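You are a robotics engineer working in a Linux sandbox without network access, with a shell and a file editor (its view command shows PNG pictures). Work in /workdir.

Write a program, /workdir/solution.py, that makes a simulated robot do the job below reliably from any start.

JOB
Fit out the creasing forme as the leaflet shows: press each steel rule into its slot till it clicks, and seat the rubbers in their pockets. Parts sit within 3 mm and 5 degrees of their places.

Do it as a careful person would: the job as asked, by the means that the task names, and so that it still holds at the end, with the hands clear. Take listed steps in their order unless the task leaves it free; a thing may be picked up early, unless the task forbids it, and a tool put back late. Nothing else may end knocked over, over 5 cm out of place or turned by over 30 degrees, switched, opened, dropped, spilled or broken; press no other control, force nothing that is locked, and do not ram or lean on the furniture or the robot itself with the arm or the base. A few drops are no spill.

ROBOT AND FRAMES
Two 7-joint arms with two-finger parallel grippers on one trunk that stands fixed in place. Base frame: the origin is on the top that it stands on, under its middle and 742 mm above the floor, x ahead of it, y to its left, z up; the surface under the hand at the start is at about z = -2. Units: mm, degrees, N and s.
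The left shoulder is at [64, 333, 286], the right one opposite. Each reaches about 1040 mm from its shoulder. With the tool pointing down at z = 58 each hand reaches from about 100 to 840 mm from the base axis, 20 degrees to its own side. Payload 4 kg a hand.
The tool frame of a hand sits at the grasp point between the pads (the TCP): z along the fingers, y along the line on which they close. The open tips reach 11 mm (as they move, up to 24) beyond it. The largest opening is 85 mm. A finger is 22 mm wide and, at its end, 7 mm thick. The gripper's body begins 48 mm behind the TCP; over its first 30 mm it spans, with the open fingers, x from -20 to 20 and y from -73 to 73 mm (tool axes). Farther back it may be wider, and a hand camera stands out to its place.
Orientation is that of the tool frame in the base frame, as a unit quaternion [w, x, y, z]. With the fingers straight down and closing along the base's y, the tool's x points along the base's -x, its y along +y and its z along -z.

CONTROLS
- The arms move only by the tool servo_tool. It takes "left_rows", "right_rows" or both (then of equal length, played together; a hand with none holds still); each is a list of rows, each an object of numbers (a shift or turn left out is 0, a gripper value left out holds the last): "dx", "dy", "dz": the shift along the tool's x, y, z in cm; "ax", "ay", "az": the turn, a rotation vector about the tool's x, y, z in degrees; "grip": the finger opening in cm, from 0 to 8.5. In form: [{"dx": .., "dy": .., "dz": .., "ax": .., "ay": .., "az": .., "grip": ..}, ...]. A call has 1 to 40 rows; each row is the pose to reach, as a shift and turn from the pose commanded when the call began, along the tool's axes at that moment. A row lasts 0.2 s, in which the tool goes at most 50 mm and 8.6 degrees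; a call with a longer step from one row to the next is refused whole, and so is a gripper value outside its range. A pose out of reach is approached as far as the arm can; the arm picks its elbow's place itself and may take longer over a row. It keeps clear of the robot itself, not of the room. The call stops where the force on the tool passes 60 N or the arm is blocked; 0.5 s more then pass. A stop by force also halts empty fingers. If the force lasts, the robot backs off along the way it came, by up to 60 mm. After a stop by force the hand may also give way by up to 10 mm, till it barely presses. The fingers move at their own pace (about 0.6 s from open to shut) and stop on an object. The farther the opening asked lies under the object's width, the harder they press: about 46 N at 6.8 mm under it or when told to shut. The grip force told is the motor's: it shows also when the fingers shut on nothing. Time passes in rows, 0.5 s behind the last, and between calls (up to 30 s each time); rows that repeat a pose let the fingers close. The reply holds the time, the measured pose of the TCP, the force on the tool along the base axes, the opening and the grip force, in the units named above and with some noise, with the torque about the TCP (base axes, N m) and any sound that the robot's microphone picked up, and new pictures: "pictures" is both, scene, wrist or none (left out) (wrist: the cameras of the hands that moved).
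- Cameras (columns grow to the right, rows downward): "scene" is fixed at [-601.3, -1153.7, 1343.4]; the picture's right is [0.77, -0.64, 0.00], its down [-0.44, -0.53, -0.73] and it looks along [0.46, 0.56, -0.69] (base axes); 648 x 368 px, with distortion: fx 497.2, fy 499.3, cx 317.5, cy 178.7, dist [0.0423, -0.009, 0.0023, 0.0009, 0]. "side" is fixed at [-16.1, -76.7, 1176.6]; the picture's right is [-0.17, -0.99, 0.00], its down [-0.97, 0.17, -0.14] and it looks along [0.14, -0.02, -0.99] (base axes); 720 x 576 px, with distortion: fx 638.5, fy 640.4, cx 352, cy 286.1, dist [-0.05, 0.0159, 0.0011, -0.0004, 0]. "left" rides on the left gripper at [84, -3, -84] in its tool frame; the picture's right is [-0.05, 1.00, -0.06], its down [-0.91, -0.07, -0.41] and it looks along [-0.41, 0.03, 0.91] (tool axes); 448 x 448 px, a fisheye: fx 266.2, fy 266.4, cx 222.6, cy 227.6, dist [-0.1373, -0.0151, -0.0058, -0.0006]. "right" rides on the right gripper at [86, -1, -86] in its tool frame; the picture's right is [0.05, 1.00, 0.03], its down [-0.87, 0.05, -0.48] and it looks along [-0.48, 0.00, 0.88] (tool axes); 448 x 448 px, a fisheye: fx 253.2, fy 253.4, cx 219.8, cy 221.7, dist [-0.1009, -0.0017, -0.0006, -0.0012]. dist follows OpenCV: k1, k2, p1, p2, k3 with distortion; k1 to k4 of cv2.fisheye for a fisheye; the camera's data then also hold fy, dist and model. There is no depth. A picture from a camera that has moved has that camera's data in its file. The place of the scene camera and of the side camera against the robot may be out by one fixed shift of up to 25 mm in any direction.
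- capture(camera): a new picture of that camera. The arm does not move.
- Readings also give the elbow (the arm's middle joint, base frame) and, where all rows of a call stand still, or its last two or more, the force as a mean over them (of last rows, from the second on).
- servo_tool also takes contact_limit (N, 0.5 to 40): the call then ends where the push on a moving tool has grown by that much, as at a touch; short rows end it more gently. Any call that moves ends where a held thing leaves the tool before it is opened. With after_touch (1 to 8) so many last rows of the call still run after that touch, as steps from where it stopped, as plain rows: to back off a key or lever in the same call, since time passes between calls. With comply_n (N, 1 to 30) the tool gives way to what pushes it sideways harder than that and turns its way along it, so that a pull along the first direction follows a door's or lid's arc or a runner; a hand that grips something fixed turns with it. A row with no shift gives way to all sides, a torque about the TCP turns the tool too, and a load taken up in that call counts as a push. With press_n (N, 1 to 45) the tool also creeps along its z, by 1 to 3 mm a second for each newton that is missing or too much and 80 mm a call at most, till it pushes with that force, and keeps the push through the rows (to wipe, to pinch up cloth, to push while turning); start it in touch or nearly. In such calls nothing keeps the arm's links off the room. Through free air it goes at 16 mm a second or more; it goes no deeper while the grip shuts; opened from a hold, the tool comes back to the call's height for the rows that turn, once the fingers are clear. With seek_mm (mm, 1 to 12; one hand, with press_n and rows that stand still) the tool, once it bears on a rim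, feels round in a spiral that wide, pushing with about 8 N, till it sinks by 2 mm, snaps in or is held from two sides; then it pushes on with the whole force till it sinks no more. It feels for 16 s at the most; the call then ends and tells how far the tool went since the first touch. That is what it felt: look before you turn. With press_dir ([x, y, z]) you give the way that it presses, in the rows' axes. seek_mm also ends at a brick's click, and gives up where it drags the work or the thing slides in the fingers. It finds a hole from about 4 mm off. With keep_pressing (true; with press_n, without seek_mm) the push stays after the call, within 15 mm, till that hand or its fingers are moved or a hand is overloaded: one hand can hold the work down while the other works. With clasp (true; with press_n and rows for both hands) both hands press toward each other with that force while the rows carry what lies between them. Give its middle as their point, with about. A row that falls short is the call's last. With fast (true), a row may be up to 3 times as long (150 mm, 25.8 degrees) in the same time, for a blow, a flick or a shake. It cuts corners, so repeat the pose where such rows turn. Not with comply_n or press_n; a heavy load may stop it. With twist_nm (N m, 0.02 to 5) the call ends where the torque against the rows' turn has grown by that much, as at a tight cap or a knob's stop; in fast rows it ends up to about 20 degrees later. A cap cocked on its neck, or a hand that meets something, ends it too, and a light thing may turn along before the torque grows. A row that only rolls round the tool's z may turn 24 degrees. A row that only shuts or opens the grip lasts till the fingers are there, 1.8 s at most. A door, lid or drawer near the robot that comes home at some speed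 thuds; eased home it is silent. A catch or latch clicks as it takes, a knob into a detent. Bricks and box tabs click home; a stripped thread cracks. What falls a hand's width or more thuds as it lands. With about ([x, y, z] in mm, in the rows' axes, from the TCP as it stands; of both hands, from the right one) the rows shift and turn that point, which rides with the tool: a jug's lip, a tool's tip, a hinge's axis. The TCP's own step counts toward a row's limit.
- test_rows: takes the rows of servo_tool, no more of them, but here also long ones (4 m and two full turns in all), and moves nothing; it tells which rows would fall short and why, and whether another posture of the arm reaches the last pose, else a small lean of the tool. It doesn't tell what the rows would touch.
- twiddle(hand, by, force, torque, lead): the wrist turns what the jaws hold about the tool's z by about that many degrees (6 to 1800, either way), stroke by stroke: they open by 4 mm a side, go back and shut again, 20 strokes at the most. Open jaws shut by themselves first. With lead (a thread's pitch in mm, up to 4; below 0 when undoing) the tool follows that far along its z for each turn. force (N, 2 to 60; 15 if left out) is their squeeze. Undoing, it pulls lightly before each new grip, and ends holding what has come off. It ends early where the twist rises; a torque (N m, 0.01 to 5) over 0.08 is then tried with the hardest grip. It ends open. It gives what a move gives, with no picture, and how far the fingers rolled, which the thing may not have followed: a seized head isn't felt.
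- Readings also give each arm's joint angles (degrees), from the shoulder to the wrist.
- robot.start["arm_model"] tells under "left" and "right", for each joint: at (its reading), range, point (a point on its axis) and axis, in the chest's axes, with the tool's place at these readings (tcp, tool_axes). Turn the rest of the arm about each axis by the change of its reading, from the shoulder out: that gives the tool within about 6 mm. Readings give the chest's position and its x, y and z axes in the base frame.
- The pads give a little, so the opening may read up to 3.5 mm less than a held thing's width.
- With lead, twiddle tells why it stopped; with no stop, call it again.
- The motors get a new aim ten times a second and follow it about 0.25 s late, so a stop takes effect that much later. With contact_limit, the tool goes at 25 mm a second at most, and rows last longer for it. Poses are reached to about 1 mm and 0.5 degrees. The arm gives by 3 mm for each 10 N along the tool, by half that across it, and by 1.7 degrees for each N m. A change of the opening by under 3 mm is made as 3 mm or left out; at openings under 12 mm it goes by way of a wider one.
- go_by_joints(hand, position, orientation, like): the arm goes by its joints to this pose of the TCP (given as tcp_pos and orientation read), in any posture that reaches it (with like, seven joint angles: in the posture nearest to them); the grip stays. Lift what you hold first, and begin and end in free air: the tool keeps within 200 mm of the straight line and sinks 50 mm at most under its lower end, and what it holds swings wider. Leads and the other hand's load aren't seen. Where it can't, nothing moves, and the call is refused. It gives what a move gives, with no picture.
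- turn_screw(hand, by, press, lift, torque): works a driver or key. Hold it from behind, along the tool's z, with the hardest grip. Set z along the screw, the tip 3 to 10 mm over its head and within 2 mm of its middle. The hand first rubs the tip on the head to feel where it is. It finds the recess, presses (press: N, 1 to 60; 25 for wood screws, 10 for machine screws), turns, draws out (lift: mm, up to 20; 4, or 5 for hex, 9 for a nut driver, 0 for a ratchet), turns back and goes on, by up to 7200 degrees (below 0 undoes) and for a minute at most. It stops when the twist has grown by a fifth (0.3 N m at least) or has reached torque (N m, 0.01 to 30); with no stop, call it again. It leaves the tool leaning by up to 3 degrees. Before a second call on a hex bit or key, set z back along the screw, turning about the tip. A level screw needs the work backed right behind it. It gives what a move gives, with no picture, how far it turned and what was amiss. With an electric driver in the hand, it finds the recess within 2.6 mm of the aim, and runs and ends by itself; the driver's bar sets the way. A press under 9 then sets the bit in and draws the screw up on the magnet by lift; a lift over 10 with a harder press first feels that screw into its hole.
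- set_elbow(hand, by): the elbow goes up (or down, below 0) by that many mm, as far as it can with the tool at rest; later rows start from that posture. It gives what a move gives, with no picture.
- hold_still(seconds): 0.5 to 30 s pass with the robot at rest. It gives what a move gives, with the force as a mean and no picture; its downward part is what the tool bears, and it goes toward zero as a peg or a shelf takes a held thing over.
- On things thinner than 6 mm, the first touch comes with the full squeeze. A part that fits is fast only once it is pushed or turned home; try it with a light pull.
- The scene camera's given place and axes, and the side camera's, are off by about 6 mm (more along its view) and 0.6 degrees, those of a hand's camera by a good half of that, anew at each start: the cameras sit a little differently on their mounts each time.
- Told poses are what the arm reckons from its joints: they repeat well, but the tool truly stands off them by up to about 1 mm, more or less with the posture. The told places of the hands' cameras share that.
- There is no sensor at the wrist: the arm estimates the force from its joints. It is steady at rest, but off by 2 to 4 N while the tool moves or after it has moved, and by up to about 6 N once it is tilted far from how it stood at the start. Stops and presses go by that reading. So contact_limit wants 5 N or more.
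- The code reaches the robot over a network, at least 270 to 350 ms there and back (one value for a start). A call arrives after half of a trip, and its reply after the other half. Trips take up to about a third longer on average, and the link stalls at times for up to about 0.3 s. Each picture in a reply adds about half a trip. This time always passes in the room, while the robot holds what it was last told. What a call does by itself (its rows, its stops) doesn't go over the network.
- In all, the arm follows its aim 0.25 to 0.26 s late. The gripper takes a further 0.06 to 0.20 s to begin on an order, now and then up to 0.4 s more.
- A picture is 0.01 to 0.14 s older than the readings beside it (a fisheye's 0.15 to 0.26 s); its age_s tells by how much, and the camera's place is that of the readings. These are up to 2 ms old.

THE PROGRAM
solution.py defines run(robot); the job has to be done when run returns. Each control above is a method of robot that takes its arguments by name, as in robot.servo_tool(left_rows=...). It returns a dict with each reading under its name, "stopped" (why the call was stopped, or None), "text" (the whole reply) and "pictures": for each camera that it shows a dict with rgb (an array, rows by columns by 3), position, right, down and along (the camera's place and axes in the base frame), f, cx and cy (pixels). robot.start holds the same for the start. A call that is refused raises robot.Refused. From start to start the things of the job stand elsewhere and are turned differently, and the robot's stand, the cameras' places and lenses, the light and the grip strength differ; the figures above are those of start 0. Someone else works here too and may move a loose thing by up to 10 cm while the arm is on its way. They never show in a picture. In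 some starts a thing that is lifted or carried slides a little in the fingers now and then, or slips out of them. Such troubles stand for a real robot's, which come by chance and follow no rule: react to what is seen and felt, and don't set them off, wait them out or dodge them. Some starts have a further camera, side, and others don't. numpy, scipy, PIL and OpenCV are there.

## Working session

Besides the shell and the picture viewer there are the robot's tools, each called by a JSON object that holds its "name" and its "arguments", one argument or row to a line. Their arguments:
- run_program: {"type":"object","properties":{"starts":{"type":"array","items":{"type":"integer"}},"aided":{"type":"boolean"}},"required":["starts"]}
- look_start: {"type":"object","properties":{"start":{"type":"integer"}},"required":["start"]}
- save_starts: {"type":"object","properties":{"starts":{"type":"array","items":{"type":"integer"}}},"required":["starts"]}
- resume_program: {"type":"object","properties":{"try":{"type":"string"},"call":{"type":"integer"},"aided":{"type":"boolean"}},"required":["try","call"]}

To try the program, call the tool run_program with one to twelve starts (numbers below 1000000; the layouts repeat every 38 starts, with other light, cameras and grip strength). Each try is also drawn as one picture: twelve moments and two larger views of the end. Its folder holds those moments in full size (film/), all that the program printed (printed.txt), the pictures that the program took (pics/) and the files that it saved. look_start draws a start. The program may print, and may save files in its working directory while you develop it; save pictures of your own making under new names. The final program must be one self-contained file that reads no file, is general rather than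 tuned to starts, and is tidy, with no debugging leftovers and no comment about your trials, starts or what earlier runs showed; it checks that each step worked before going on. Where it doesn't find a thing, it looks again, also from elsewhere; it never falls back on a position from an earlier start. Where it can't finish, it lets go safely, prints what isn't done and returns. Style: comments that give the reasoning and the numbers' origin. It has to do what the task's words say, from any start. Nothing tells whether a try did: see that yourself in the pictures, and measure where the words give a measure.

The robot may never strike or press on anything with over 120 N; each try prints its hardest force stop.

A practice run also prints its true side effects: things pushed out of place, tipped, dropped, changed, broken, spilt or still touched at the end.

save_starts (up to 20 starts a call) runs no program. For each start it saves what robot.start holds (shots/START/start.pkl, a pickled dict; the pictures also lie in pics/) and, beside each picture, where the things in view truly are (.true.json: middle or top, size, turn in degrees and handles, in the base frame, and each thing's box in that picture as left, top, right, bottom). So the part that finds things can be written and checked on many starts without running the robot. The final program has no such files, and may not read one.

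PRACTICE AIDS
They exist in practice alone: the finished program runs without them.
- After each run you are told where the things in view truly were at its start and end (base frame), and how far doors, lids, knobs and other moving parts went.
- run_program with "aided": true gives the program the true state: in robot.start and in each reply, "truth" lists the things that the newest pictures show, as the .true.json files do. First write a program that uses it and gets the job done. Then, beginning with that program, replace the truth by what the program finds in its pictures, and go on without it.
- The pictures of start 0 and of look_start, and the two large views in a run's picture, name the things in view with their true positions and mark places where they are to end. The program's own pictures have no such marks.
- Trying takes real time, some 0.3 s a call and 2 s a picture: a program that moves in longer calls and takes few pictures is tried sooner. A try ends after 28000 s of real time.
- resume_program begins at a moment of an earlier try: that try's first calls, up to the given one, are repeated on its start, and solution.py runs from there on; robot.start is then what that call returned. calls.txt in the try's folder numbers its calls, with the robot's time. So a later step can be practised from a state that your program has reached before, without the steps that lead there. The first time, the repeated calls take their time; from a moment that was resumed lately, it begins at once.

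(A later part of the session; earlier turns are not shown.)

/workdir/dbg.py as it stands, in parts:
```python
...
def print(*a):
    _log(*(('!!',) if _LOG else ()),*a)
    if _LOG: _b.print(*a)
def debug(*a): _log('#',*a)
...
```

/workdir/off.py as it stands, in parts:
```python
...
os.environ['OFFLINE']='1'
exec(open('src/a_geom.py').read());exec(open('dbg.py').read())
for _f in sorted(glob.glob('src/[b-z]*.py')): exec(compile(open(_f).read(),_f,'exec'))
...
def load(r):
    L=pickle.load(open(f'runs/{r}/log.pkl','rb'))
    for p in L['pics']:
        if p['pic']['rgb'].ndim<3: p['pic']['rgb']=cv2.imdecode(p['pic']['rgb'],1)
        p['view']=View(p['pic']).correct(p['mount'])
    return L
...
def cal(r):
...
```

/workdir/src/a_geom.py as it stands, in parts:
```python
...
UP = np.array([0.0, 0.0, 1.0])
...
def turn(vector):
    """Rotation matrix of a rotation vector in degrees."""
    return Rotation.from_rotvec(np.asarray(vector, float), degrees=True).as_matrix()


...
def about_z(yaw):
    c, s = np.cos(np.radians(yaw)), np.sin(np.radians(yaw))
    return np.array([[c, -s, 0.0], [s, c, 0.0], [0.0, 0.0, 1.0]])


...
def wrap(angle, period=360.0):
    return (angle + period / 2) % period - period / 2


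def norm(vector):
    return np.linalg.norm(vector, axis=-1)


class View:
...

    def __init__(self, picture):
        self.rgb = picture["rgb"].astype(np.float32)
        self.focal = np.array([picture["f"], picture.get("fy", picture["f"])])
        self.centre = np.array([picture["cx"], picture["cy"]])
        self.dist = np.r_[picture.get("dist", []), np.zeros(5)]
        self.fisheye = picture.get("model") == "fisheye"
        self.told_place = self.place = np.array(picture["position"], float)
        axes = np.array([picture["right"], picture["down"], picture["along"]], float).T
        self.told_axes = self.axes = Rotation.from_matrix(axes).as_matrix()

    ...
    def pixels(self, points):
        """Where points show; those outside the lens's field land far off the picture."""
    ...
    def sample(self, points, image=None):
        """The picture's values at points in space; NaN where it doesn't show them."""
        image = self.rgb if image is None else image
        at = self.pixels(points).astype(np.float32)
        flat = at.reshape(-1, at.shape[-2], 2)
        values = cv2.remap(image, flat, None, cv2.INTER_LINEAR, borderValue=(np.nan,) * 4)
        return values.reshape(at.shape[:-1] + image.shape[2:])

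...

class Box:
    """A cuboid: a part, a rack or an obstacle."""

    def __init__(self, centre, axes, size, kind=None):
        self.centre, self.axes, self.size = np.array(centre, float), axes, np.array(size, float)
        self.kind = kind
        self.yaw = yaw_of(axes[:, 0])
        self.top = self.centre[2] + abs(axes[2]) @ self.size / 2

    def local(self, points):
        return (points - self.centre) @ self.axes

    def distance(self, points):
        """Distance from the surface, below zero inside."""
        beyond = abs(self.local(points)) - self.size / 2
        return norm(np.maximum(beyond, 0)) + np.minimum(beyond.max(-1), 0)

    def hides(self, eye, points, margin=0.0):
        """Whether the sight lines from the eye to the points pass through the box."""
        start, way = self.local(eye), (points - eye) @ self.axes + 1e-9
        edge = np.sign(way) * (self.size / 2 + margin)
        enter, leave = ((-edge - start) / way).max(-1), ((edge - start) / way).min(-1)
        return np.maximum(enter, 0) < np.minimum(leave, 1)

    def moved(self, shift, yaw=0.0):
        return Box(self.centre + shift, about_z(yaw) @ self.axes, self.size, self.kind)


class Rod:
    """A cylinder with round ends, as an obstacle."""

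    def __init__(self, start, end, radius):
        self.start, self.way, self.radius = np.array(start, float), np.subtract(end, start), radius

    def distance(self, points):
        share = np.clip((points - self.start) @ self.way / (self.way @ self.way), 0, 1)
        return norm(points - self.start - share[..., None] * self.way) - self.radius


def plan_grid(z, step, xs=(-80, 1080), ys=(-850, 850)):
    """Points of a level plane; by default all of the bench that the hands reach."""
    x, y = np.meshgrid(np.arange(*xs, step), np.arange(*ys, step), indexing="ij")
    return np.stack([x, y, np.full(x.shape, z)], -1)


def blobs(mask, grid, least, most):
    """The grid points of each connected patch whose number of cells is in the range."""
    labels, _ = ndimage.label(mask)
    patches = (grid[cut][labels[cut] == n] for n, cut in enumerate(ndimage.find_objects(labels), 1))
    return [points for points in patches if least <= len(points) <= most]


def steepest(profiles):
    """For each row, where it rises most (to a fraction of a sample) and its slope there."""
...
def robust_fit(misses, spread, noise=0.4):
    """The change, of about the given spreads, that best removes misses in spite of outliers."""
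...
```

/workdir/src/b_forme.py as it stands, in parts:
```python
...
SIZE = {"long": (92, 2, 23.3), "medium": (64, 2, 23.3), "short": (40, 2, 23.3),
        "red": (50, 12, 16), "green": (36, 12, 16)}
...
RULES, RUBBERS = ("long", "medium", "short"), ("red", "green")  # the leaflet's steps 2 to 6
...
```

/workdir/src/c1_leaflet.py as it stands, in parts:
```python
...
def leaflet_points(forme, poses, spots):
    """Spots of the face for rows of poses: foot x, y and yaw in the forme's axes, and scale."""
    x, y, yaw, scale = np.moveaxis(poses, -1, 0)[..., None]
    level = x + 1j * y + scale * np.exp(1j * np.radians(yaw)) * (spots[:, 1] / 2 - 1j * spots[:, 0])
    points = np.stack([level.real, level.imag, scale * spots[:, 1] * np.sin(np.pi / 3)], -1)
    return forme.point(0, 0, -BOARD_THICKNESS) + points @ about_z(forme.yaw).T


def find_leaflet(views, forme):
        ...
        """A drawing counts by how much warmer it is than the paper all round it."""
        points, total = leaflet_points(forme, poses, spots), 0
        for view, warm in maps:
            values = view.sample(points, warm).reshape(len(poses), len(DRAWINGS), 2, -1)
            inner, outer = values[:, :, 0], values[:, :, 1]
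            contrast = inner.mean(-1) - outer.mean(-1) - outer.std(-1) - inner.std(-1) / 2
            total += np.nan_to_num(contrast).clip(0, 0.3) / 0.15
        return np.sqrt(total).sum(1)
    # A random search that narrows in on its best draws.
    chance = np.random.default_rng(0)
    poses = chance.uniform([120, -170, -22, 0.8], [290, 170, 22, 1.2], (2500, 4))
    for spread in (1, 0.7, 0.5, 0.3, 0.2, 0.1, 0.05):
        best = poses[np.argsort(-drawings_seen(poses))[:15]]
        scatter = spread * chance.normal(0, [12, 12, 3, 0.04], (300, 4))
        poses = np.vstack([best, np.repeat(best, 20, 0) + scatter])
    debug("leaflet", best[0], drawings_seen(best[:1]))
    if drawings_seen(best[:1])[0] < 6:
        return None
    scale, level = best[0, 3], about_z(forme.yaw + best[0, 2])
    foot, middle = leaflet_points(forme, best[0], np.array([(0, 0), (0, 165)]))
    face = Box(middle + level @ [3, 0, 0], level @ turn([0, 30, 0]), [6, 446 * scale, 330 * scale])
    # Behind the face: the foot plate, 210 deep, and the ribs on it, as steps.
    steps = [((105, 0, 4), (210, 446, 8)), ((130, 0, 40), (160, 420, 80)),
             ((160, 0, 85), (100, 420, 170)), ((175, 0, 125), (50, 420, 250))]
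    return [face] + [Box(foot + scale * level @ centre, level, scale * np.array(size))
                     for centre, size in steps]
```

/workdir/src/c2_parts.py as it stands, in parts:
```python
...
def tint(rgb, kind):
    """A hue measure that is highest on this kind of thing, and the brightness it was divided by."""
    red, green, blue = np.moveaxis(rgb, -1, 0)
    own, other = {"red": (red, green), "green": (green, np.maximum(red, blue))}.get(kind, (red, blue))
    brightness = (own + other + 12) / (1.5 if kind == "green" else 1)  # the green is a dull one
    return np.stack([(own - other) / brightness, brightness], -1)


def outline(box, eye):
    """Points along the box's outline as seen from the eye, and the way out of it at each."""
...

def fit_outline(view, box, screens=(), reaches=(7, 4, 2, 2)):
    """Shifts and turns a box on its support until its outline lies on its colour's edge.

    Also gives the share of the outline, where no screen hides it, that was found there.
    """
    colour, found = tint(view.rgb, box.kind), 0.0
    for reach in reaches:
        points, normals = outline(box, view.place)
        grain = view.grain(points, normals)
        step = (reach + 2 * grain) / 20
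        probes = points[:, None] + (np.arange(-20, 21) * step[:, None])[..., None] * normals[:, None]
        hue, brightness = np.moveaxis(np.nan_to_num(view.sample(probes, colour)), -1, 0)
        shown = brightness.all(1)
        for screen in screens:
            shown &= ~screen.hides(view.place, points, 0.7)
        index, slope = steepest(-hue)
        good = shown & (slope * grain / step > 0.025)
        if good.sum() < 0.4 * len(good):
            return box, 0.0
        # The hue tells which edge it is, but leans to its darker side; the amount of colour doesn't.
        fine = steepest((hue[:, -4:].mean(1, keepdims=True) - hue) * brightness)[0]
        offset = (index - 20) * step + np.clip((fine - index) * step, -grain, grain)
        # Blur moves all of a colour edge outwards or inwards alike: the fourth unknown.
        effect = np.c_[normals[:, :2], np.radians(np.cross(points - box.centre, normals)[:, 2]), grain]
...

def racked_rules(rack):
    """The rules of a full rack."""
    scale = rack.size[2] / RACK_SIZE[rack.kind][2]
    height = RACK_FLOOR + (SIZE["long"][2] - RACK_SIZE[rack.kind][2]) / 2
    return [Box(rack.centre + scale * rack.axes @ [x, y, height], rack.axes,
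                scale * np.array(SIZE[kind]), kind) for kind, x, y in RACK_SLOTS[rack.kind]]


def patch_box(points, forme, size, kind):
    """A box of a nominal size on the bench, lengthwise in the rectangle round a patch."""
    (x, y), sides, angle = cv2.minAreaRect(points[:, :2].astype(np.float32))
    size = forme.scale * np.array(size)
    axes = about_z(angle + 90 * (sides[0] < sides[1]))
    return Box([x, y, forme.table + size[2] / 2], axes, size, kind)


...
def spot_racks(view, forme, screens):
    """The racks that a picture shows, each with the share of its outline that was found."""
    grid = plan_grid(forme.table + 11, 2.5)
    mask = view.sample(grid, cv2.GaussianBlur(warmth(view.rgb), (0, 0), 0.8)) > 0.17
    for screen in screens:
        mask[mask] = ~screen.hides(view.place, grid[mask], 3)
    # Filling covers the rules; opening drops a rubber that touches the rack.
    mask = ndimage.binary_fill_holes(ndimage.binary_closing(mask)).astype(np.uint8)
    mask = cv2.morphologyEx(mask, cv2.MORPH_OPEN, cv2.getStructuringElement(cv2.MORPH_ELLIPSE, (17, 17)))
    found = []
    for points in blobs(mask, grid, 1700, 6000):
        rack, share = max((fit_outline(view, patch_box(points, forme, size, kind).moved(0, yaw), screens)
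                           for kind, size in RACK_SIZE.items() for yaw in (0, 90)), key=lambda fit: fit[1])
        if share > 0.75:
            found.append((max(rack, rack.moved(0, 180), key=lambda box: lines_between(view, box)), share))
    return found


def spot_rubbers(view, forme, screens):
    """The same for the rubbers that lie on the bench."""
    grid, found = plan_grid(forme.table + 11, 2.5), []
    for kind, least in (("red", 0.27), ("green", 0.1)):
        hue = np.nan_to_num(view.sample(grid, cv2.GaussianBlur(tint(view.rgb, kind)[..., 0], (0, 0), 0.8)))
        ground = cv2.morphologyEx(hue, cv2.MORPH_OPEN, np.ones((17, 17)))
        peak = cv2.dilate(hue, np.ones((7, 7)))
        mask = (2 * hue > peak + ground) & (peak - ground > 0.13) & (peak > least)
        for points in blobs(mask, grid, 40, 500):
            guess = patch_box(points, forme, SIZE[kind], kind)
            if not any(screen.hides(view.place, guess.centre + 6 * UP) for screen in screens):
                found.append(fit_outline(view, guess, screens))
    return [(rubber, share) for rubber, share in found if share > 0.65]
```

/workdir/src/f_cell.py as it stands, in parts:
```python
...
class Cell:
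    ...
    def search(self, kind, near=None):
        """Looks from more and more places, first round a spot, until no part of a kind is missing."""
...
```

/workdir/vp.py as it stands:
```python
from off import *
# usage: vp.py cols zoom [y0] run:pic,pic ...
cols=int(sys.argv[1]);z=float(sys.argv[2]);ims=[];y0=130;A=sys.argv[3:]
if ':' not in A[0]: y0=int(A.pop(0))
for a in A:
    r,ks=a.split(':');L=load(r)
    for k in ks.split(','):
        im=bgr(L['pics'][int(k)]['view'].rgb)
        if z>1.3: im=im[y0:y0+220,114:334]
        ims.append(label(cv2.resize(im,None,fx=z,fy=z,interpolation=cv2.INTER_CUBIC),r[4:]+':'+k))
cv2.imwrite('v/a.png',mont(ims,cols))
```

View /workdir/start0/pics/000_side.png

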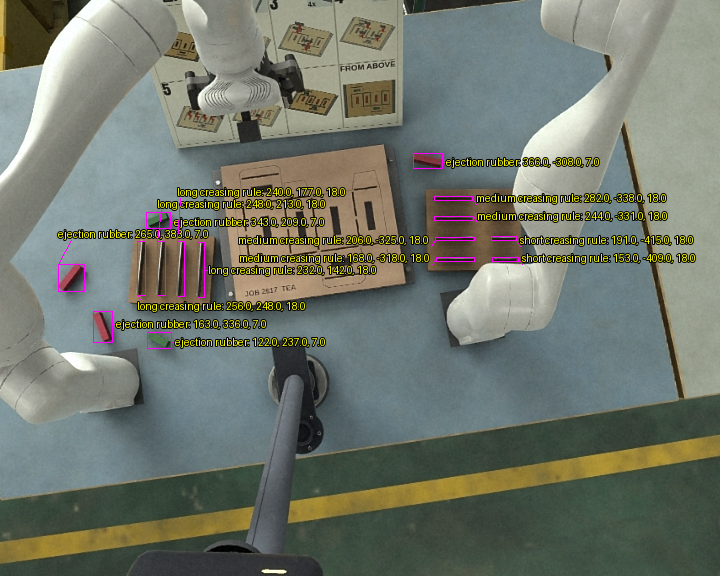

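```bash
cd /workdir && for r in 3 5; do echo == $r; grep -n -B3 -A7 "held thing" runs/011_start$r/log.txt | cut -c1-150; done; cat runs/011_start5/printed.txt | head -20
```

```text
== 3
141-  92 225.1 r move<settle<take [320.  273.7  39.8] y17.1 t0 g 14.1 F [0.6 0.2 1.1]  
142-  93 226.5 r grip<take<_run_code [320.7 273.9  40. ] y17.1 t0 g 2.4 F [0.1 0.7 0.6]  
143-  94 228.3 r move<take<_run_code [320.6 273.6  54.6] y17.1 t0 g 1.9 F [ 1.   1.7 -0.9]  
144:  95 230.2 r move<take<_run_code [320.3 273.4 100.3] y17.1 t0 g 0.0 F [-1.5 -1.3 -1.1] stopped in row 5 (right hand): the held thing left the tool
145-  96 picture 23 take<_run_code<_run_module_as_main 
146-!! long LOST on lifting
147-  97 picture 24 _run_code<_run_module_as_main 
148-  98 232.6 r grip<_run_code<_run_module_as_main [320.2 273.5 100.3] y17.1 t0 g 12.0 F [-1.4 -1.1 -1.2]  
149-  99 233.6 r move<back_off<_run_code [320.2 273.5 100.3] y17.1 t0 g 12.0 F [-1.4 -1.1 -1.2]  
150-  100 picture 25 _run_code<_run_module_as_main 
151-# PLAN long right 0.6252376614811834 [331.05 239.35  12.86] {'yaw': 0, 'pitch': 0, 'roll': 0, 'shift': 0, 'by_ends': False, 'width': np.float64(2.
== 5
312-  214 474.1 l move<settle<take [ 306.3 -388.2   39.5] y-100.3 t10 g 13.9 F [ 0.8  0.6 -0.5]  
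313-  215 475.9 l grip<take<_run_code [ 306.4 -388.4   39.9] y-100.2 t10 g 1.9 F [ 1.2  0.2 -0.1]  
314-  216 477.7 l move<take<_run_code [ 306.3 -388.7   54.1] y-100.3 t10 g 1.9 F [0.3 2.3 0. ]  
315:  217 479.3 l move<take<_run_code [ 306.2 -389.3   97.6] y-100.3 t10 g 0.0 F [-0.4  0.1  0.5] stopped in row 5 (left hand): the held thing left th
316-  218 picture 47 take<_run_code<_run_module_as_main 
317-!! short LOST on lifting
318-  219 picture 48 _run_code<_run_module_as_main 
319-  220 481.6 l grip<_run_code<_run_module_as_main [ 306.2 -389.    97.7] y-100.3 t10 g 12.1 F [0.6 0.2 1.2]  
320-  221 482.6 l move<back_off<_run_code [ 306.3 -388.7  101.5] y-100.3 t10 g 12.1 F [1.  1.8 0.2]  
321-  222 picture 49 _run_code<_run_module_as_main 
322-# PLAN short left 0.9821031700482902 [ 238.35 -379.95   11.05] {'yaw': 180, 'pitch': 10, 'roll': 0, 'shift': 0, 'by_ends': False, 'width': np.floa
--
468-  327 684.0 r move<take<_run_code [431.4 216.6  83.9] y118.9 t0 g 10.8 F [ 1.4 -1.1 -1. ]  
469-  328 picture 72 take<_run_code<_run_module_as_main  HELD eject [-0.33 -0.64 22.9 ] yaw 0 tilt 0
470-# route 0 0 0 8.535915252089282
471:  329 687.8 r leg<travel<put [430.2 145.5  90.3] y82.7 t0 g 7.1 F [ 0.7  1.8 -0.7] stopped (right hand): the held thing left the tool; the command
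472-!! red the arm was stopped on its way
473-  330 picture 73 _run_code<_run_module_as_main 
474-  331 689.6 r grip<_run_code<_run_module_as_main [429.7 146.2  90. ] y82.8 t0 g 19.2 F [ 0.5  0.2 -0.8]  
475-  332 690.8 r move<back_off<_run_code [429.9 146.1 102. ] y82.8 t0 g 19.2 F [ 1.   0.7 -1.6]  
476-  333 picture 74 _run_code<_run_module_as_main 
477-# PLAN red left 3.4589905507974805 [243.79 445.83   0.63] {'yaw': 0, 'pitch': 20, 'roll': 0, 'shift': 0, 'by_ends': False, 'width': np.float64(11.
478-# route 0.25 0 0 20
short LOST on lifting
short no part can be taken
short no part can be taken
red the arm was stopped on its way
red it isn't where it was
red it isn't where it was
filled 16
```

```bash
cd /workdir && python3 - <<'E'
from off import *
L=load('013_start3');n=len(L['pics']);print(n)
for k in range(n-12,n):
    p=L['pics'][k];print(k,p['side'],p['view'].place,p['view'].axes[:,2])
E
python3 vp.py 4 0.9 013_start3:$(python3 -c "
import pickle
n=len(pickle.load(open('runs/013_start3/log.pkl','rb'))['pics']);print(','.join(map(str,range(n-12,n))))")
```

```text
18
6 left [477.59 258.81 194.53] [-0.14 -0.12 -0.98]
7 left [443.93 330.52 176.26] [ 0.23 -0.54 -0.81]
8 left [558.59 225.51 176.07] [-0.52  0.26 -0.81]
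9 left [346.07 101.17 213.03] [ 0.02  0.19 -0.98]
10 left [420.86  74.47 194.96] [-0.54  0.22 -0.81]
11 left [264.84  67.58 195.37] [ 0.56  0.18 -0.81]
12 left [372.91 -71.01 213.53] [ 0.14  0.12 -0.98]
13 left [ 406.37 -143.02  195.26] [-0.23  0.54 -0.81]
14 left [291.69 -38.   195.16] [ 0.52 -0.26 -0.81]
15 right [ 428.87 -334.75  191.13] [ 0.03 -0.16 -0.99]
16 right [ 355.12 -304.32  173.95] [ 0.54 -0.16 -0.82]
17 right [ 503.45 -301.72  174.45] [-0.52 -0.22 -0.83]
```

View /workdir/v/a.png

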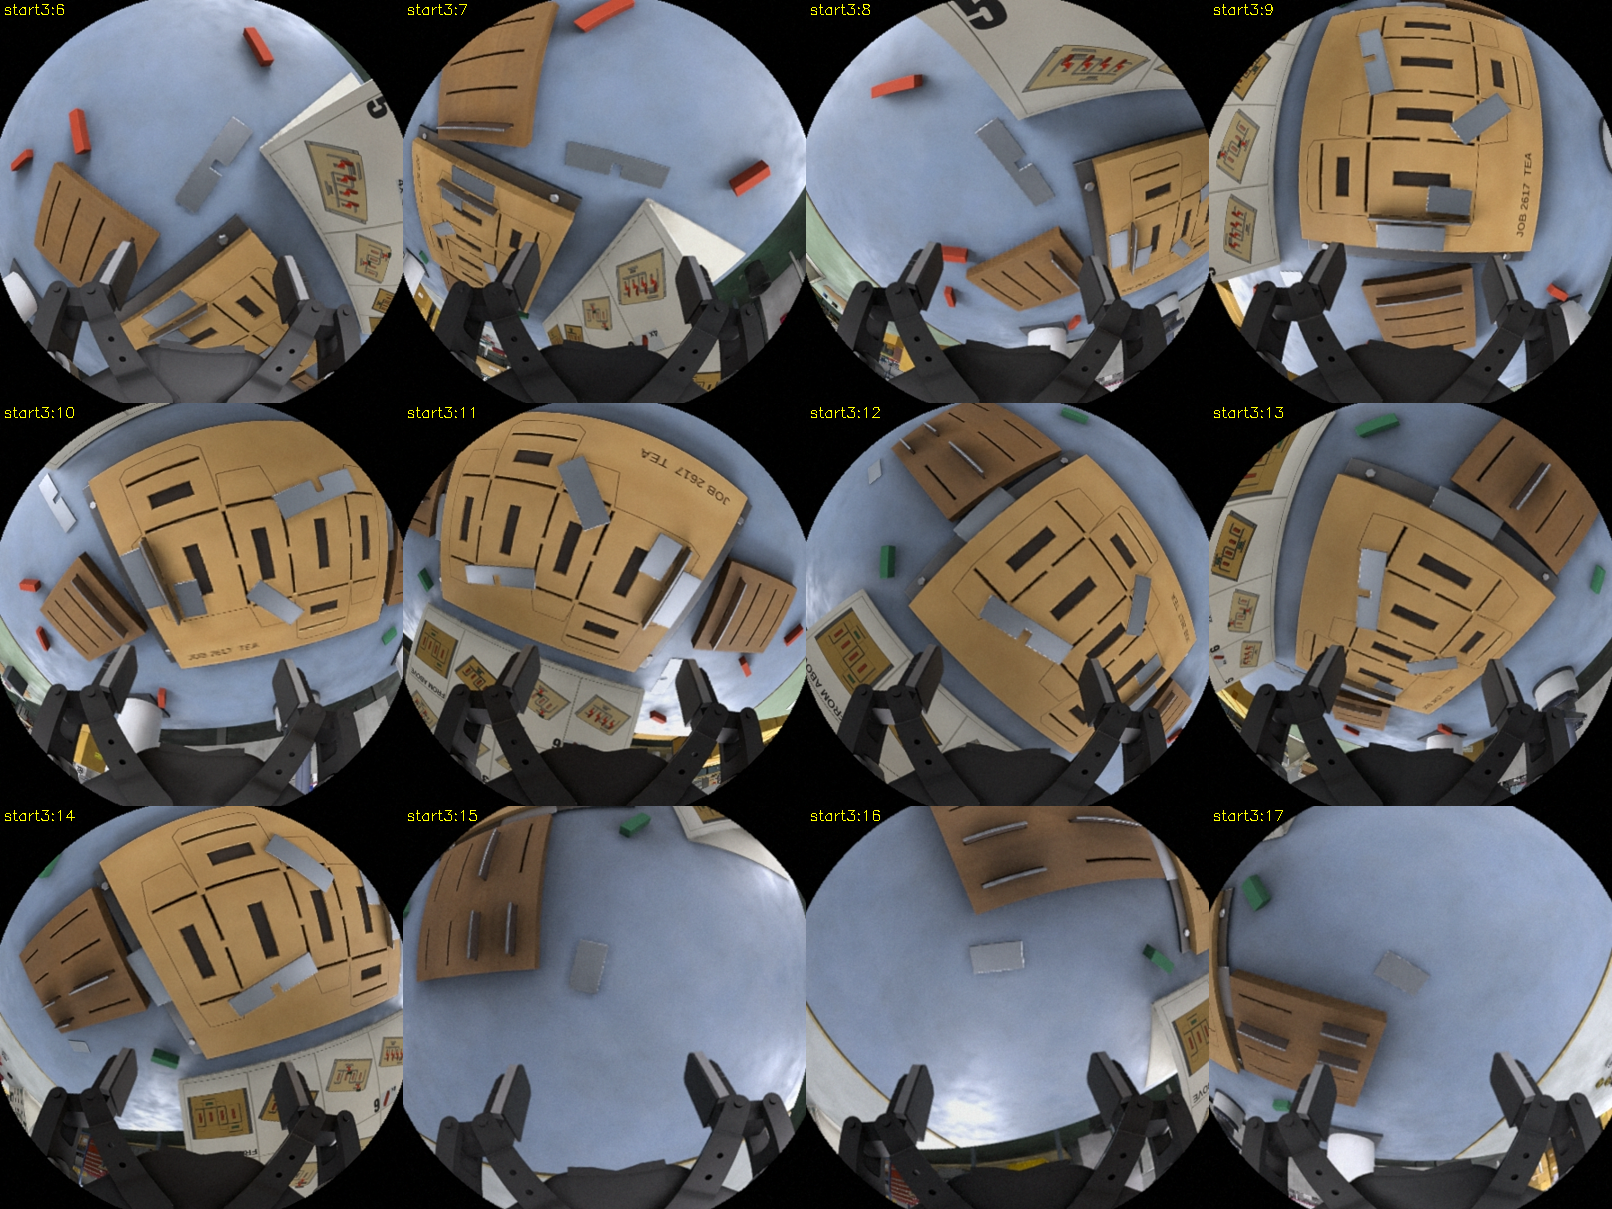

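```bash
cd /workdir && python3 - <<'E'
import re
for r in (3,5):
    L=[l for l in open(f'runs/011_start{r}/log.txt') if re.match(r'\s+\d+ \d',l)]
    seq=[]
    for i,l in enumerate(L):
        z=float(re.search(r'\[([^\]]*)\]',l).group(1).split()[2]);F=float(re.search(r'F \[([^\]]*)\]',l).group(1).split()[2])
        w=l.split()[3]
        if w.startswith('press') or (seq and not w.startswith('grip<take') and 'put' in w): seq.append('%s%s %.1f/%.0f'%(w[0],'S' if 'stopped' in l else '',z,F))
        elif seq: print(r,re.search(r't\d+ ',L[i-1]).group(0),' | '.join(seq));seq=[]
E
sed -n 62,67p runs/011_start3/calls.txt | cut -c1-400; cat x3.py | head -30
```

```text
3 t10  p 42.7/20 | p 41.6/32 | g 41.5/2 | m 39.8/1 | m 101.2/0
3 t0  pS 41.1/2 | p 40.9/21 | p 39.7/32 | g 39.7/1 | m 38.6/-1 | m 100.0/1
3 t0  p 44.4/19 | p 43.4/32 | g 43.4/0 | m 43.5/-1 | m 99.8/0
3 t0  p 39.4/19 | g 39.3/2 | m 46.8/-0 | m 99.9/-1
3 t0  pS 39.4/1 | g 39.4/0 | m 54.5/-1 | m 99.1/0
3 t0  pS 41.3/2 | p 41.1/21 | p 40.0/31 | g 39.9/1 | m 38.3/0 | m 99.8/0
3 t0  p 40.9/19 | p 39.9/32 | g 39.8/2 | m 40.9/-1 | m 99.5/-1
3 t0  pS 42.0/0 | p 41.7/20 | p 40.5/32 | g 40.5/1 | m 38.6/-0 | m 100.6/0
3 t0  p 40.8/20 | p 40.1/33 | g 40.0/-0 | m 38.8/-0 | m 100.0/-1
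3 t0  pS 40.1/1 | g 40.0/0 | m 55.1/-1 | m 99.9/-1
3 t0  p 40.4/19 | g 40.3/0 | m 47.6/1 | m 100.2/-1
3 t20  pS 41.2/1 | p 41.2/13 | g 41.1/0 | m 50.1/-1 | m 101.1/-0
3 t10  pS 41.9/0 | p 41.5/12 | g 41.6/-1 | m 50.8/-1 | m 101.4/1
3 t0  p 40.1/12 | g 40.1/1 | m 49.9/-0 | m 99.9/-0
3 t0  p 39.3/9 | g 39.3/2 | m 50.4/0 | m 100.1/-2
3 t0  p 39.5/9 | p 39.5/11 | g 39.5/2 | m 49.6/-0 | m 100.2/1
3 t0  p 39.1/11 | g 39.1/1 | m 49.9/0 | m 99.8/-0
5 t0  pS 39.1/0 | p 37.6/21 | g 37.5/1 | m 42.5/-1 | m 96.9/-1
5 t0  pS 41.0/-1 | p 40.7/19 | p 40.0/32 | g 39.9/1 | m 39.4/-0 | m 97.3/-1
5 t0  p 38.4/20 | p 38.3/31 | p 37.5/42 | g 37.5/-0 | m 34.6/6 | m 95.0/0
5 t0  p 37.4/19 | g 37.3/-0 | m 44.6/-2 | m 96.4/-2
5 t0  p 38.9/21 | p 37.9/32 | g 37.8/0 | m 35.2/-1 | m 97.3/0
5 t0  p 38.9/20 | p 37.8/32 | g 37.7/1 | m 35.4/-1 | m 97.5/-2
5 t0  pS 39.2/0 | p 38.7/20 | p 37.9/31 | g 37.8/-1 | m 36.9/-1 | m 97.4/0
5 t0  p 37.6/17 | g 37.5/-1 | m 44.5/1 | m 97.6/-1
5 t10  pS 40.7/2 | p 40.4/20 | p 39.4/32 | g 39.3/2 | m 37.0/1 | m 100.0/1
5 t10  pS 41.2/2 | p 40.8/20 | p 40.7/32 | p 39.7/44 | g 39.6/0 | m 36.5/9 | m 95.8/0
5 t0  pS 38.9/1 | p 38.8/21 | p 37.7/30 | g 37.6/2 | m 37.6/-2 | m 97.5/-1
5 t0  p 37.5/11 | g 37.5/-1 | m 45.9/-2 | m 97.3/-3
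5 t20  pS 39.7/-1 | p 39.6/12 | g 39.5/-0 | m 49.2/0 | m 99.1/3
5 t10  p 38.9/11 | p 38.9/12 | g 38.8/0 | m 46.6/0 | m 99.2/3
5 t0  p 36.9/11 | g 36.9/2 | m 47.5/0 | m 97.1/1
5 t10  p 38.9/7 | p 38.9/12 | g 38.8/-1 | m 46.4/-1 | m 98.8/-1
62 164.0 s servo_tool
63 165.9 s servo_tool
64 167.7 s servo_tool
65 169.3 s servo_tool
66 171.5 s servo_tool
67 173.1 s servo_tool
def run(robot):
  try:
    j=Job(robot);c=j.cell;debug_restore(c,_S);f=c.forme
    r=c.arms['right'];p=np.array([422,-330,0.])
    for shift,under,press in [(0,1.5,0),(0,3.5,0),(0,20,0),(20,1.5,0),(20,3.5,0),(20,3.5,12),(20,20,12),(20,1.5,12)]:
        r.grip(35);r.look();t=min([t for t in _PICS[-1]['truth'] if 'short' in t['name']],key=lambda t:norm(t['centre']-p));p=np.array(t['centre']);yaw=t['yaw']
        pos,ax=r.go_easiest([(0,*tips_at(np.r_[p[:2],f.table]-shift*heading(yaw),yaw+k,0,0,35)) for k in (0,180)],60)
        r.settle(pos+4*UP,ax);r.move(pos-4*UP,ax,1,contact_limit=6)
        if press: r.play([{}]*2+[{'grip':(24.6-under)/10}]*5,press_n=press)
        else: r.grip(24.6-under)
        g=r.opening;a=r.move(pos+70*UP,ax,6)
        if not a['stopped']:
            b=r.move(pos+70*UP,ax@turn([30,0,0]));r.move(pos+70*UP,ax)
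        debug('RESULT',shift,under,press,t['centre'],g,r.opening,a['right_grip_force'],r.position[2]-pos[2])
        if not a['stopped']: r.move(pos+3*UP,ax,10);r.grip(35)
        r.back_off()
  finally: debug_dump(robot)
```

```bash
cd /workdir && cp -r src src_v1 && python3 - <<'E'
import re
def sub(f,a,b):
    s=open(f).read();assert s.count(a)==1,(f,a,s.count(a));open(f,'w').write(s.replace(a,b))
f='src/a_geom.py'
sub(f,'''    def __init__(self, picture):
        self.rgb = picture["rgb"].astype(np.float32)
''','''    def __init__(self, picture, screens=()):
        self.rgb = picture["rgb"].astype(np.float32)
        self.screens = list(screens)  # the parts of the hand that stand in the picture
''')
sub(f,'''

class Box:''','''
    def shows(self, points, screens, margin=0.0):
        """Whether points lie in the picture with nothing known in front of them."""
        at = self.pixels(points)
        shown = ((at > 0) & (at < np.array(self.rgb.shape[1::-1]) - 1)).all(-1)
        for screen in [*screens, *self.screens]:
            shown &= ~screen.hides(self.place, points, margin)
        return shown


class Box:''')
sub(f,'''        return Box(self.centre + shift, about_z(yaw) @ self.axes, self.size, self.kind)
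''','''        return Box(self.centre + shift, about_z(yaw) @ self.axes, self.size, self.kind)

    def rolled(self, angle):
        """The same solid, with its axes named anew by quarter turns about its length."""
        roll = turn([angle, 0, 0])
        return Box(self.centre, self.axes @ roll, abs(self.size @ roll), self.kind)

    def resting(self):
        """The same solid, described so that its z points up."""
        return max(map(self.rolled, (0, 90, 180, 270)), key=lambda box: box.axes[2, 2])

    def levelled(self):
        """A tilt of a few degrees is more likely an error of sight than a real one."""
        upright = max([*self.axes.T, *-self.axes.T], key=lambda axis: axis[2])
        swing = np.degrees(np.cross(upright, UP))
        return Box(self.centre, turn(swing * (norm(swing) < 7)) @ self.axes, self.size, self.kind)
''')
s=open(f).read()+'''

def narrow_in(score, guesses, spread, keep=15):
    """A random search that scatters ever closer round its best rows: (the best one, its score)."""
    chance = np.random.default_rng(0)
    for share in (1, 1, 0.7, 0.5, 0.3, 0.2, 0.1, 0):
        scores = np.concatenate([score(rows) for rows in np.array_split(guesses, len(guesses) // 5000 + 1)])
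        best = guesses[np.argsort(-scores)[:keep]]
        draws = best[np.arange(20 * keep) % len(best)]
        guesses = np.vstack([best, draws + share * chance.normal(0, spread, draws.shape)])
    return best[0], scores.max()
'''
open(f,'w').write(s)
f='src/c1_leaflet.py'
s=open(f).read();a=s.index('    # A random search that');b=s.index('    face = Box(middle')
s=s[:a]+'''    guesses = np.random.default_rng(0).uniform([120, -170, -22, 0.8], [290, 170, 22, 1.2], (2500, 4))
    pose, seen = narrow_in(drawings_seen, guesses, [12, 12, 3, 0.04])
    debug("leaflet", pose, seen)
    if seen < 6:
        return None
    scale, level = pose[3], about_z(forme.yaw + pose[2])
    foot, middle = leaflet_points(forme, pose, np.array([(0, 0), (0, 165)]))
'''+s[b:]
open(f,'w').write(s)
f='src/c2_parts.py'
s=open(f).read();a=s.index('def fit_outline');b=s.index('def racked_rules')
s=s[:a]+'''def outline_edges(view, colour, box, screens, reach):
    """Finds a colour's edge within reach (mm) of a box's outline.

    Gives a row for each edge point, in pixels: how far a shift and a turn of the box move it, and
    how far out it was found. Also gives how many points should have been found.
    """
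    points, normals = outline(box, view.place)
    grain = view.grain(points, normals)
    step = (reach + 2 * grain) / 20
    probes = points[:, None] + (np.arange(-20, 21) * step[:, None])[..., None] * normals[:, None]
    hue, brightness = np.moveaxis(np.nan_to_num(view.sample(probes, colour)), -1, 0)
    shown = brightness.all(1) & view.shows(points, screens, 0.7)
    index, slope = steepest(-hue)
    # The hue tells which edge it is, but leans to its darker side; the amount of colour doesn't.
    fine = steepest((hue[:, -4:].mean(1, keepdims=True) - hue) * brightness)[0]
    offset = (index - 20) * step + np.clip((fine - index) * step, -grain, grain)
    rows = np.c_[normals, np.radians(np.cross(points - box.centre, normals)), offset] / grain[:, None]
    return rows[shown & (slope * grain / step > 0.025)], max(shown.sum(), 0.6 * len(shown))


def fit_outline(views, box, screens=(), reaches=(7, 4, 2, 2), loose=False):
    """Shifts and turns a box until its outline lies on its colour's edge in all pictures.

    Only a loose box may also rise and tilt. Gives the box and the share of its outline that fits.
    """
    colours, found = [tint(view.rgb, box.kind) for view in views], 0.0
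    for reach in reaches:
        rows, expected = zip(*(outline_edges(view, colour, box, screens, reach)
                               for view, colour in zip(views, colours)))
        rows = np.vstack(rows)
        if len(rows) < 0.4 * sum(expected):
            return box, 0.0

        def misses(x):
            """Blur moves all of a colour edge outwards or inwards alike: the last unknown."""
            return rows[:, 6] - rows[:, :6] @ x[:6] - x[6]
        change = robust_fit(misses, np.r_[reach * np.array([1, 1, loose, 3 * loose, 3 * loose, 3]), 0.2])
        box = Box(box.centre + change[:3], turn(change[3:6]) @ box.axes, box.size, box.kind)
        found = (abs(misses(change)) < 0.8).sum() / sum(expected)
    box.bloat = change[6]  # debug
    return box, found * (abs(change[6]) < 1.3)


'''+s[b:]
a=s.index('def spot_rubbers')
s=s[:a]+'''def rubber_patches(view, forme, kind, screens):
    """A first guess at a rubber on the bench for each patch of its colour that isn't screened."""
    grid = plan_grid(forme.table + 11, 2.5)
    hue = np.nan_to_num(view.sample(grid, cv2.GaussianBlur(tint(view.rgb, kind)[..., 0], (0, 0), 0.8)))
    ground = cv2.morphologyEx(hue, cv2.MORPH_OPEN, np.ones((17, 17)))
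    peak = cv2.dilate(hue, np.ones((7, 7)))
    mask = (2 * hue > peak + ground) & (peak - ground > 0.13) & (peak > (0.27 if kind == "red" else 0.1))
    mask[mask] = view.shows(grid[mask], screens)
    return [patch_box(points, forme, SIZE[kind], kind) for points in blobs(mask, grid, 30, 500)]


def spot_rubbers(view, forme, screens):
    """The rubbers that stand on the bench, each with the share of its outline that was found."""
    fits = [fit_outline([view], guess, screens) for kind in RUBBERS
            for guess in rubber_patches(view, forme, kind, screens)]
    return [(rubber, share) for rubber, share in fits if share > 0.65]
'''
s=s.replace('''    for screen in screens:
        mask[mask] = ~screen.hides(view.place, grid[mask], 3)
''','''    mask[mask] = view.shows(grid[mask], screens, 3)
''').replace("fit_outline(view, patch_box","fit_outline([view], patch_box")
open(f,'w').write(s)
open('src/c3_strays.py','w').write('''

# ---------------------------------------------------------------- parts that have fallen

def fallen_rubbers(views, forme, kind, screens, known):
    """Rubbers other than the known ones, however they lie; the first view is from above."""
    found = []
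    for guess in rubber_patches(views[0], forme, kind, known):
        sight = views[0].place - guess.centre
        starts = [Box(guess.centre + rise * sight / sight[2], guess.axes @ turn(swing), guess.size, kind)
                  for rise in (0, 9, 18) for swing in ([0, 0, 0], [60, 0, 0], [120, 0, 0], [0, 90, 0])]
        rubber, share = max((fit_outline(views, start, screens, (8, 6, 4, 2, 2), True) for start in starts),
                            key=lambda fit: fit[1])
        debug("fallen rubber", rubber.centre, rubber.axes[2], share)
        if share > 0.6:
            found.append(rubber.levelled())
    return found


def shades(view):
    """Brightness and two hues on scales where light doesn't matter; hue counts more than shadow."""
    red, green, blue = np.moveaxis(np.log(cv2.GaussianBlur(view.rgb, (0, 0), 0.8) + 15), -1, 0)
    return np.stack([(red + green + blue) / 6, red - blue, 2 * green - red - blue], -1)


def face_axes(poses):
    """A fallen rule's pose is the middle of its upper face, its yaw and two tilts."""
    return Rotation.from_euler("ZYX", poses[..., 3:], degrees=True).as_matrix()


def plate_score(views, size, gap):
    """Rates poses by how well they frame an even grey rectangle, looking a gap (mm) to each side.

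    Steel mirrors the room, so it has no colour of its own; on the bench it's only a little duller.
    """
    length, _, width = size
    spots = [((sign * (length / 2 + out), share * width, 0), (share * length, sign * (width / 2 + out), 0))[side]
             for out in (-gap, gap) for side in (0, 1) for sign in (1, -1) for share in (-0.36, -0.14, 0.14, 0.36)]
    images = [shades(view) for view in views]

    def score(poses):
        points, total = poses[:, None, :3] + np.array(spots) @ face_axes(poses).swapaxes(1, 2), 0
        for view, image in zip(views, images):
            inner, outer = np.split(view.sample(points, image), 2, axis=1)
            own = inner.mean(1, keepdims=True)
            uneven = norm(inner - own).mean(1, keepdims=True)
            contrast = norm(outer - inner) / (uneven + 0.02)
            sides = (contrast / (contrast + 2)).reshape(-1, 4, 4).mean(2)
            grey = (own[:, 0, 1] < 0.25) & (abs(own[:, 0, 2]) < 0.3)
            total += np.nan_to_num(grey * (sides.mean(1) + sides.min(1)) / 2)
        return total / len(views)
    return score


def fallen_rule(views, forme, kind, near):
    """The rule that lies or leans within 13 cm of a spot, and how well it shows."""
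    size = forme.size(kind)
    low, high = [-130, -130, 0, 0, 0, 0], [130, 130, 28, 180, 0, 0]
    guesses = np.random.default_rng(0).uniform(low, high, (150000, 6)) + [*near[:2], forme.table, 0, 0, 0]
    pose = narrow_in(plate_score(views, size, 3.5), guesses, [2, 2, 3, 4, 4, 10], 100)[0]
    pose, score = narrow_in(plate_score(views, size, 1.6), pose[None], [1, 1, 1.5, 2, 3, 6], 40)
    axes = face_axes(pose)
    rule = Box(pose[:3] - axes[:, 2], axes @ turn([90, 0, 0]), size, kind)
    return rule, score
''')
E
cat > t_flat.py <<'E'
from off import *
L=cal('013_start3');P=L['pics']
for ks,kind,near in [((6,7,8),'long',(482,257)),((9,10,11),'medium',(286,44)),((9,10,11),'short',(330,100)),((12,13,14),'long',(400,-17)),((12,13,14),'medium',(370,-136)),((15,16,17),'short',(422,-330)),((9,10,11),'medium',(346,201)),
   ((6,7,8),'medium',(482,257)),((6,7,8),'short',(482,257)),((15,16,17),'medium',(422,-330)),((15,16,17),'long',(422,-330)),((12,13,14),'short',(400,-60)),((9,10,11),'long',(330,150))]:
    t=time.time();r,s=fallen_rule([P[k]['view'] for k in ks],P[ks[0]]['f'],kind,np.array(near,float))
    T=min([t for t in P[ks[0]]['truth'] if 'rule' in t['name']],key=lambda t:norm(t['centre']-r.centre))
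    print(kind,r.centre,'yaw %.1f'%r.yaw,'up',r.axes[2],'score %.2f'%s,T['name'][:5],r.centre-T['centre'],'%.1f'%wrap(r.yaw-T['yaw'],90),'%.1fs'%(time.time()-t))
E
python3 t_flat.py
```

```text
long [482.2  257.57  -5.4 ] yaw 14.7 up [0.02 1.   0.  ] score 0.54 long  [0.2  0.57 0.6 ] -0.3 2.1s
medium [286.62  43.9   12.76] yaw 43.2 up [-0.01  1.    0.01] score 0.79 mediu [ 0.62 -0.1  -0.24] 0.2 2.3s
short [313.08 131.11  12.6 ] yaw 177.5 up [-0.05  1.    0.02] score 0.79 short [ 1.08  0.11 -0.4 ] -1.5 2.2s
long [401.82 -17.18  12.61] yaw 107.6 up [ 0.01  1.   -0.01] score 0.71 long  [ 1.82 -0.18 -0.39] -20.4 2.3s
medium [ 358.83 -137.5     2.24] yaw 3.6 up [ 0.02  0.96 -0.27] score 0.66 mediu [ 0.83 -1.5   2.24] -1.4 2.2s
short [ 421.7  -330.23   -5.62] yaw 73.6 up [-0.01  1.   -0.07] score 0.57 short [-0.3  -0.23  0.38] 0.6 2.2s
medium [347.1  172.69  12.65] yaw -179.1 up [-0.04  1.   -0.04] score 0.58 mediu [ 1.1   1.69 -0.35] -1.1 2.3s
medium [344.98 170.65  12.16] yaw 2.3 up [0.01 1.   0.04] score 0.66 mediu [-1.02 -0.35 -0.84] 0.3 2.2s
short [456.1  250.1   -5.46] yaw 12.2 up [ 0.05  0.99 -0.14] score 0.48 long  [-25.9   -6.9    0.54] -2.8 2.2s
medium [ 424.5  -197.39    7.63] yaw 89.8 up [ 0.17  0.95 -0.27] score 0.20 mediu [ 66.5  -61.39   7.63] -5.2 2.3s
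long [ 401.8  -199.82   -0.86] yaw 86.7 up [0.04 0.97 0.25] score 0.21 mediu [ 72.8    1.18 -13.86] -0.3 2.3s
short [409.74 -42.17  12.54] yaw 105.8 up [ 0.06  0.97 -0.22] score 0.64 long  [  9.74 -25.17  -0.46] -22.2 2.3s
long [337.51 155.15  13.13] yaw 36.7 up [-0.01  0.99  0.12] score 0.30 long  [-1.49  3.15  1.13] 34.7 2.2s
```

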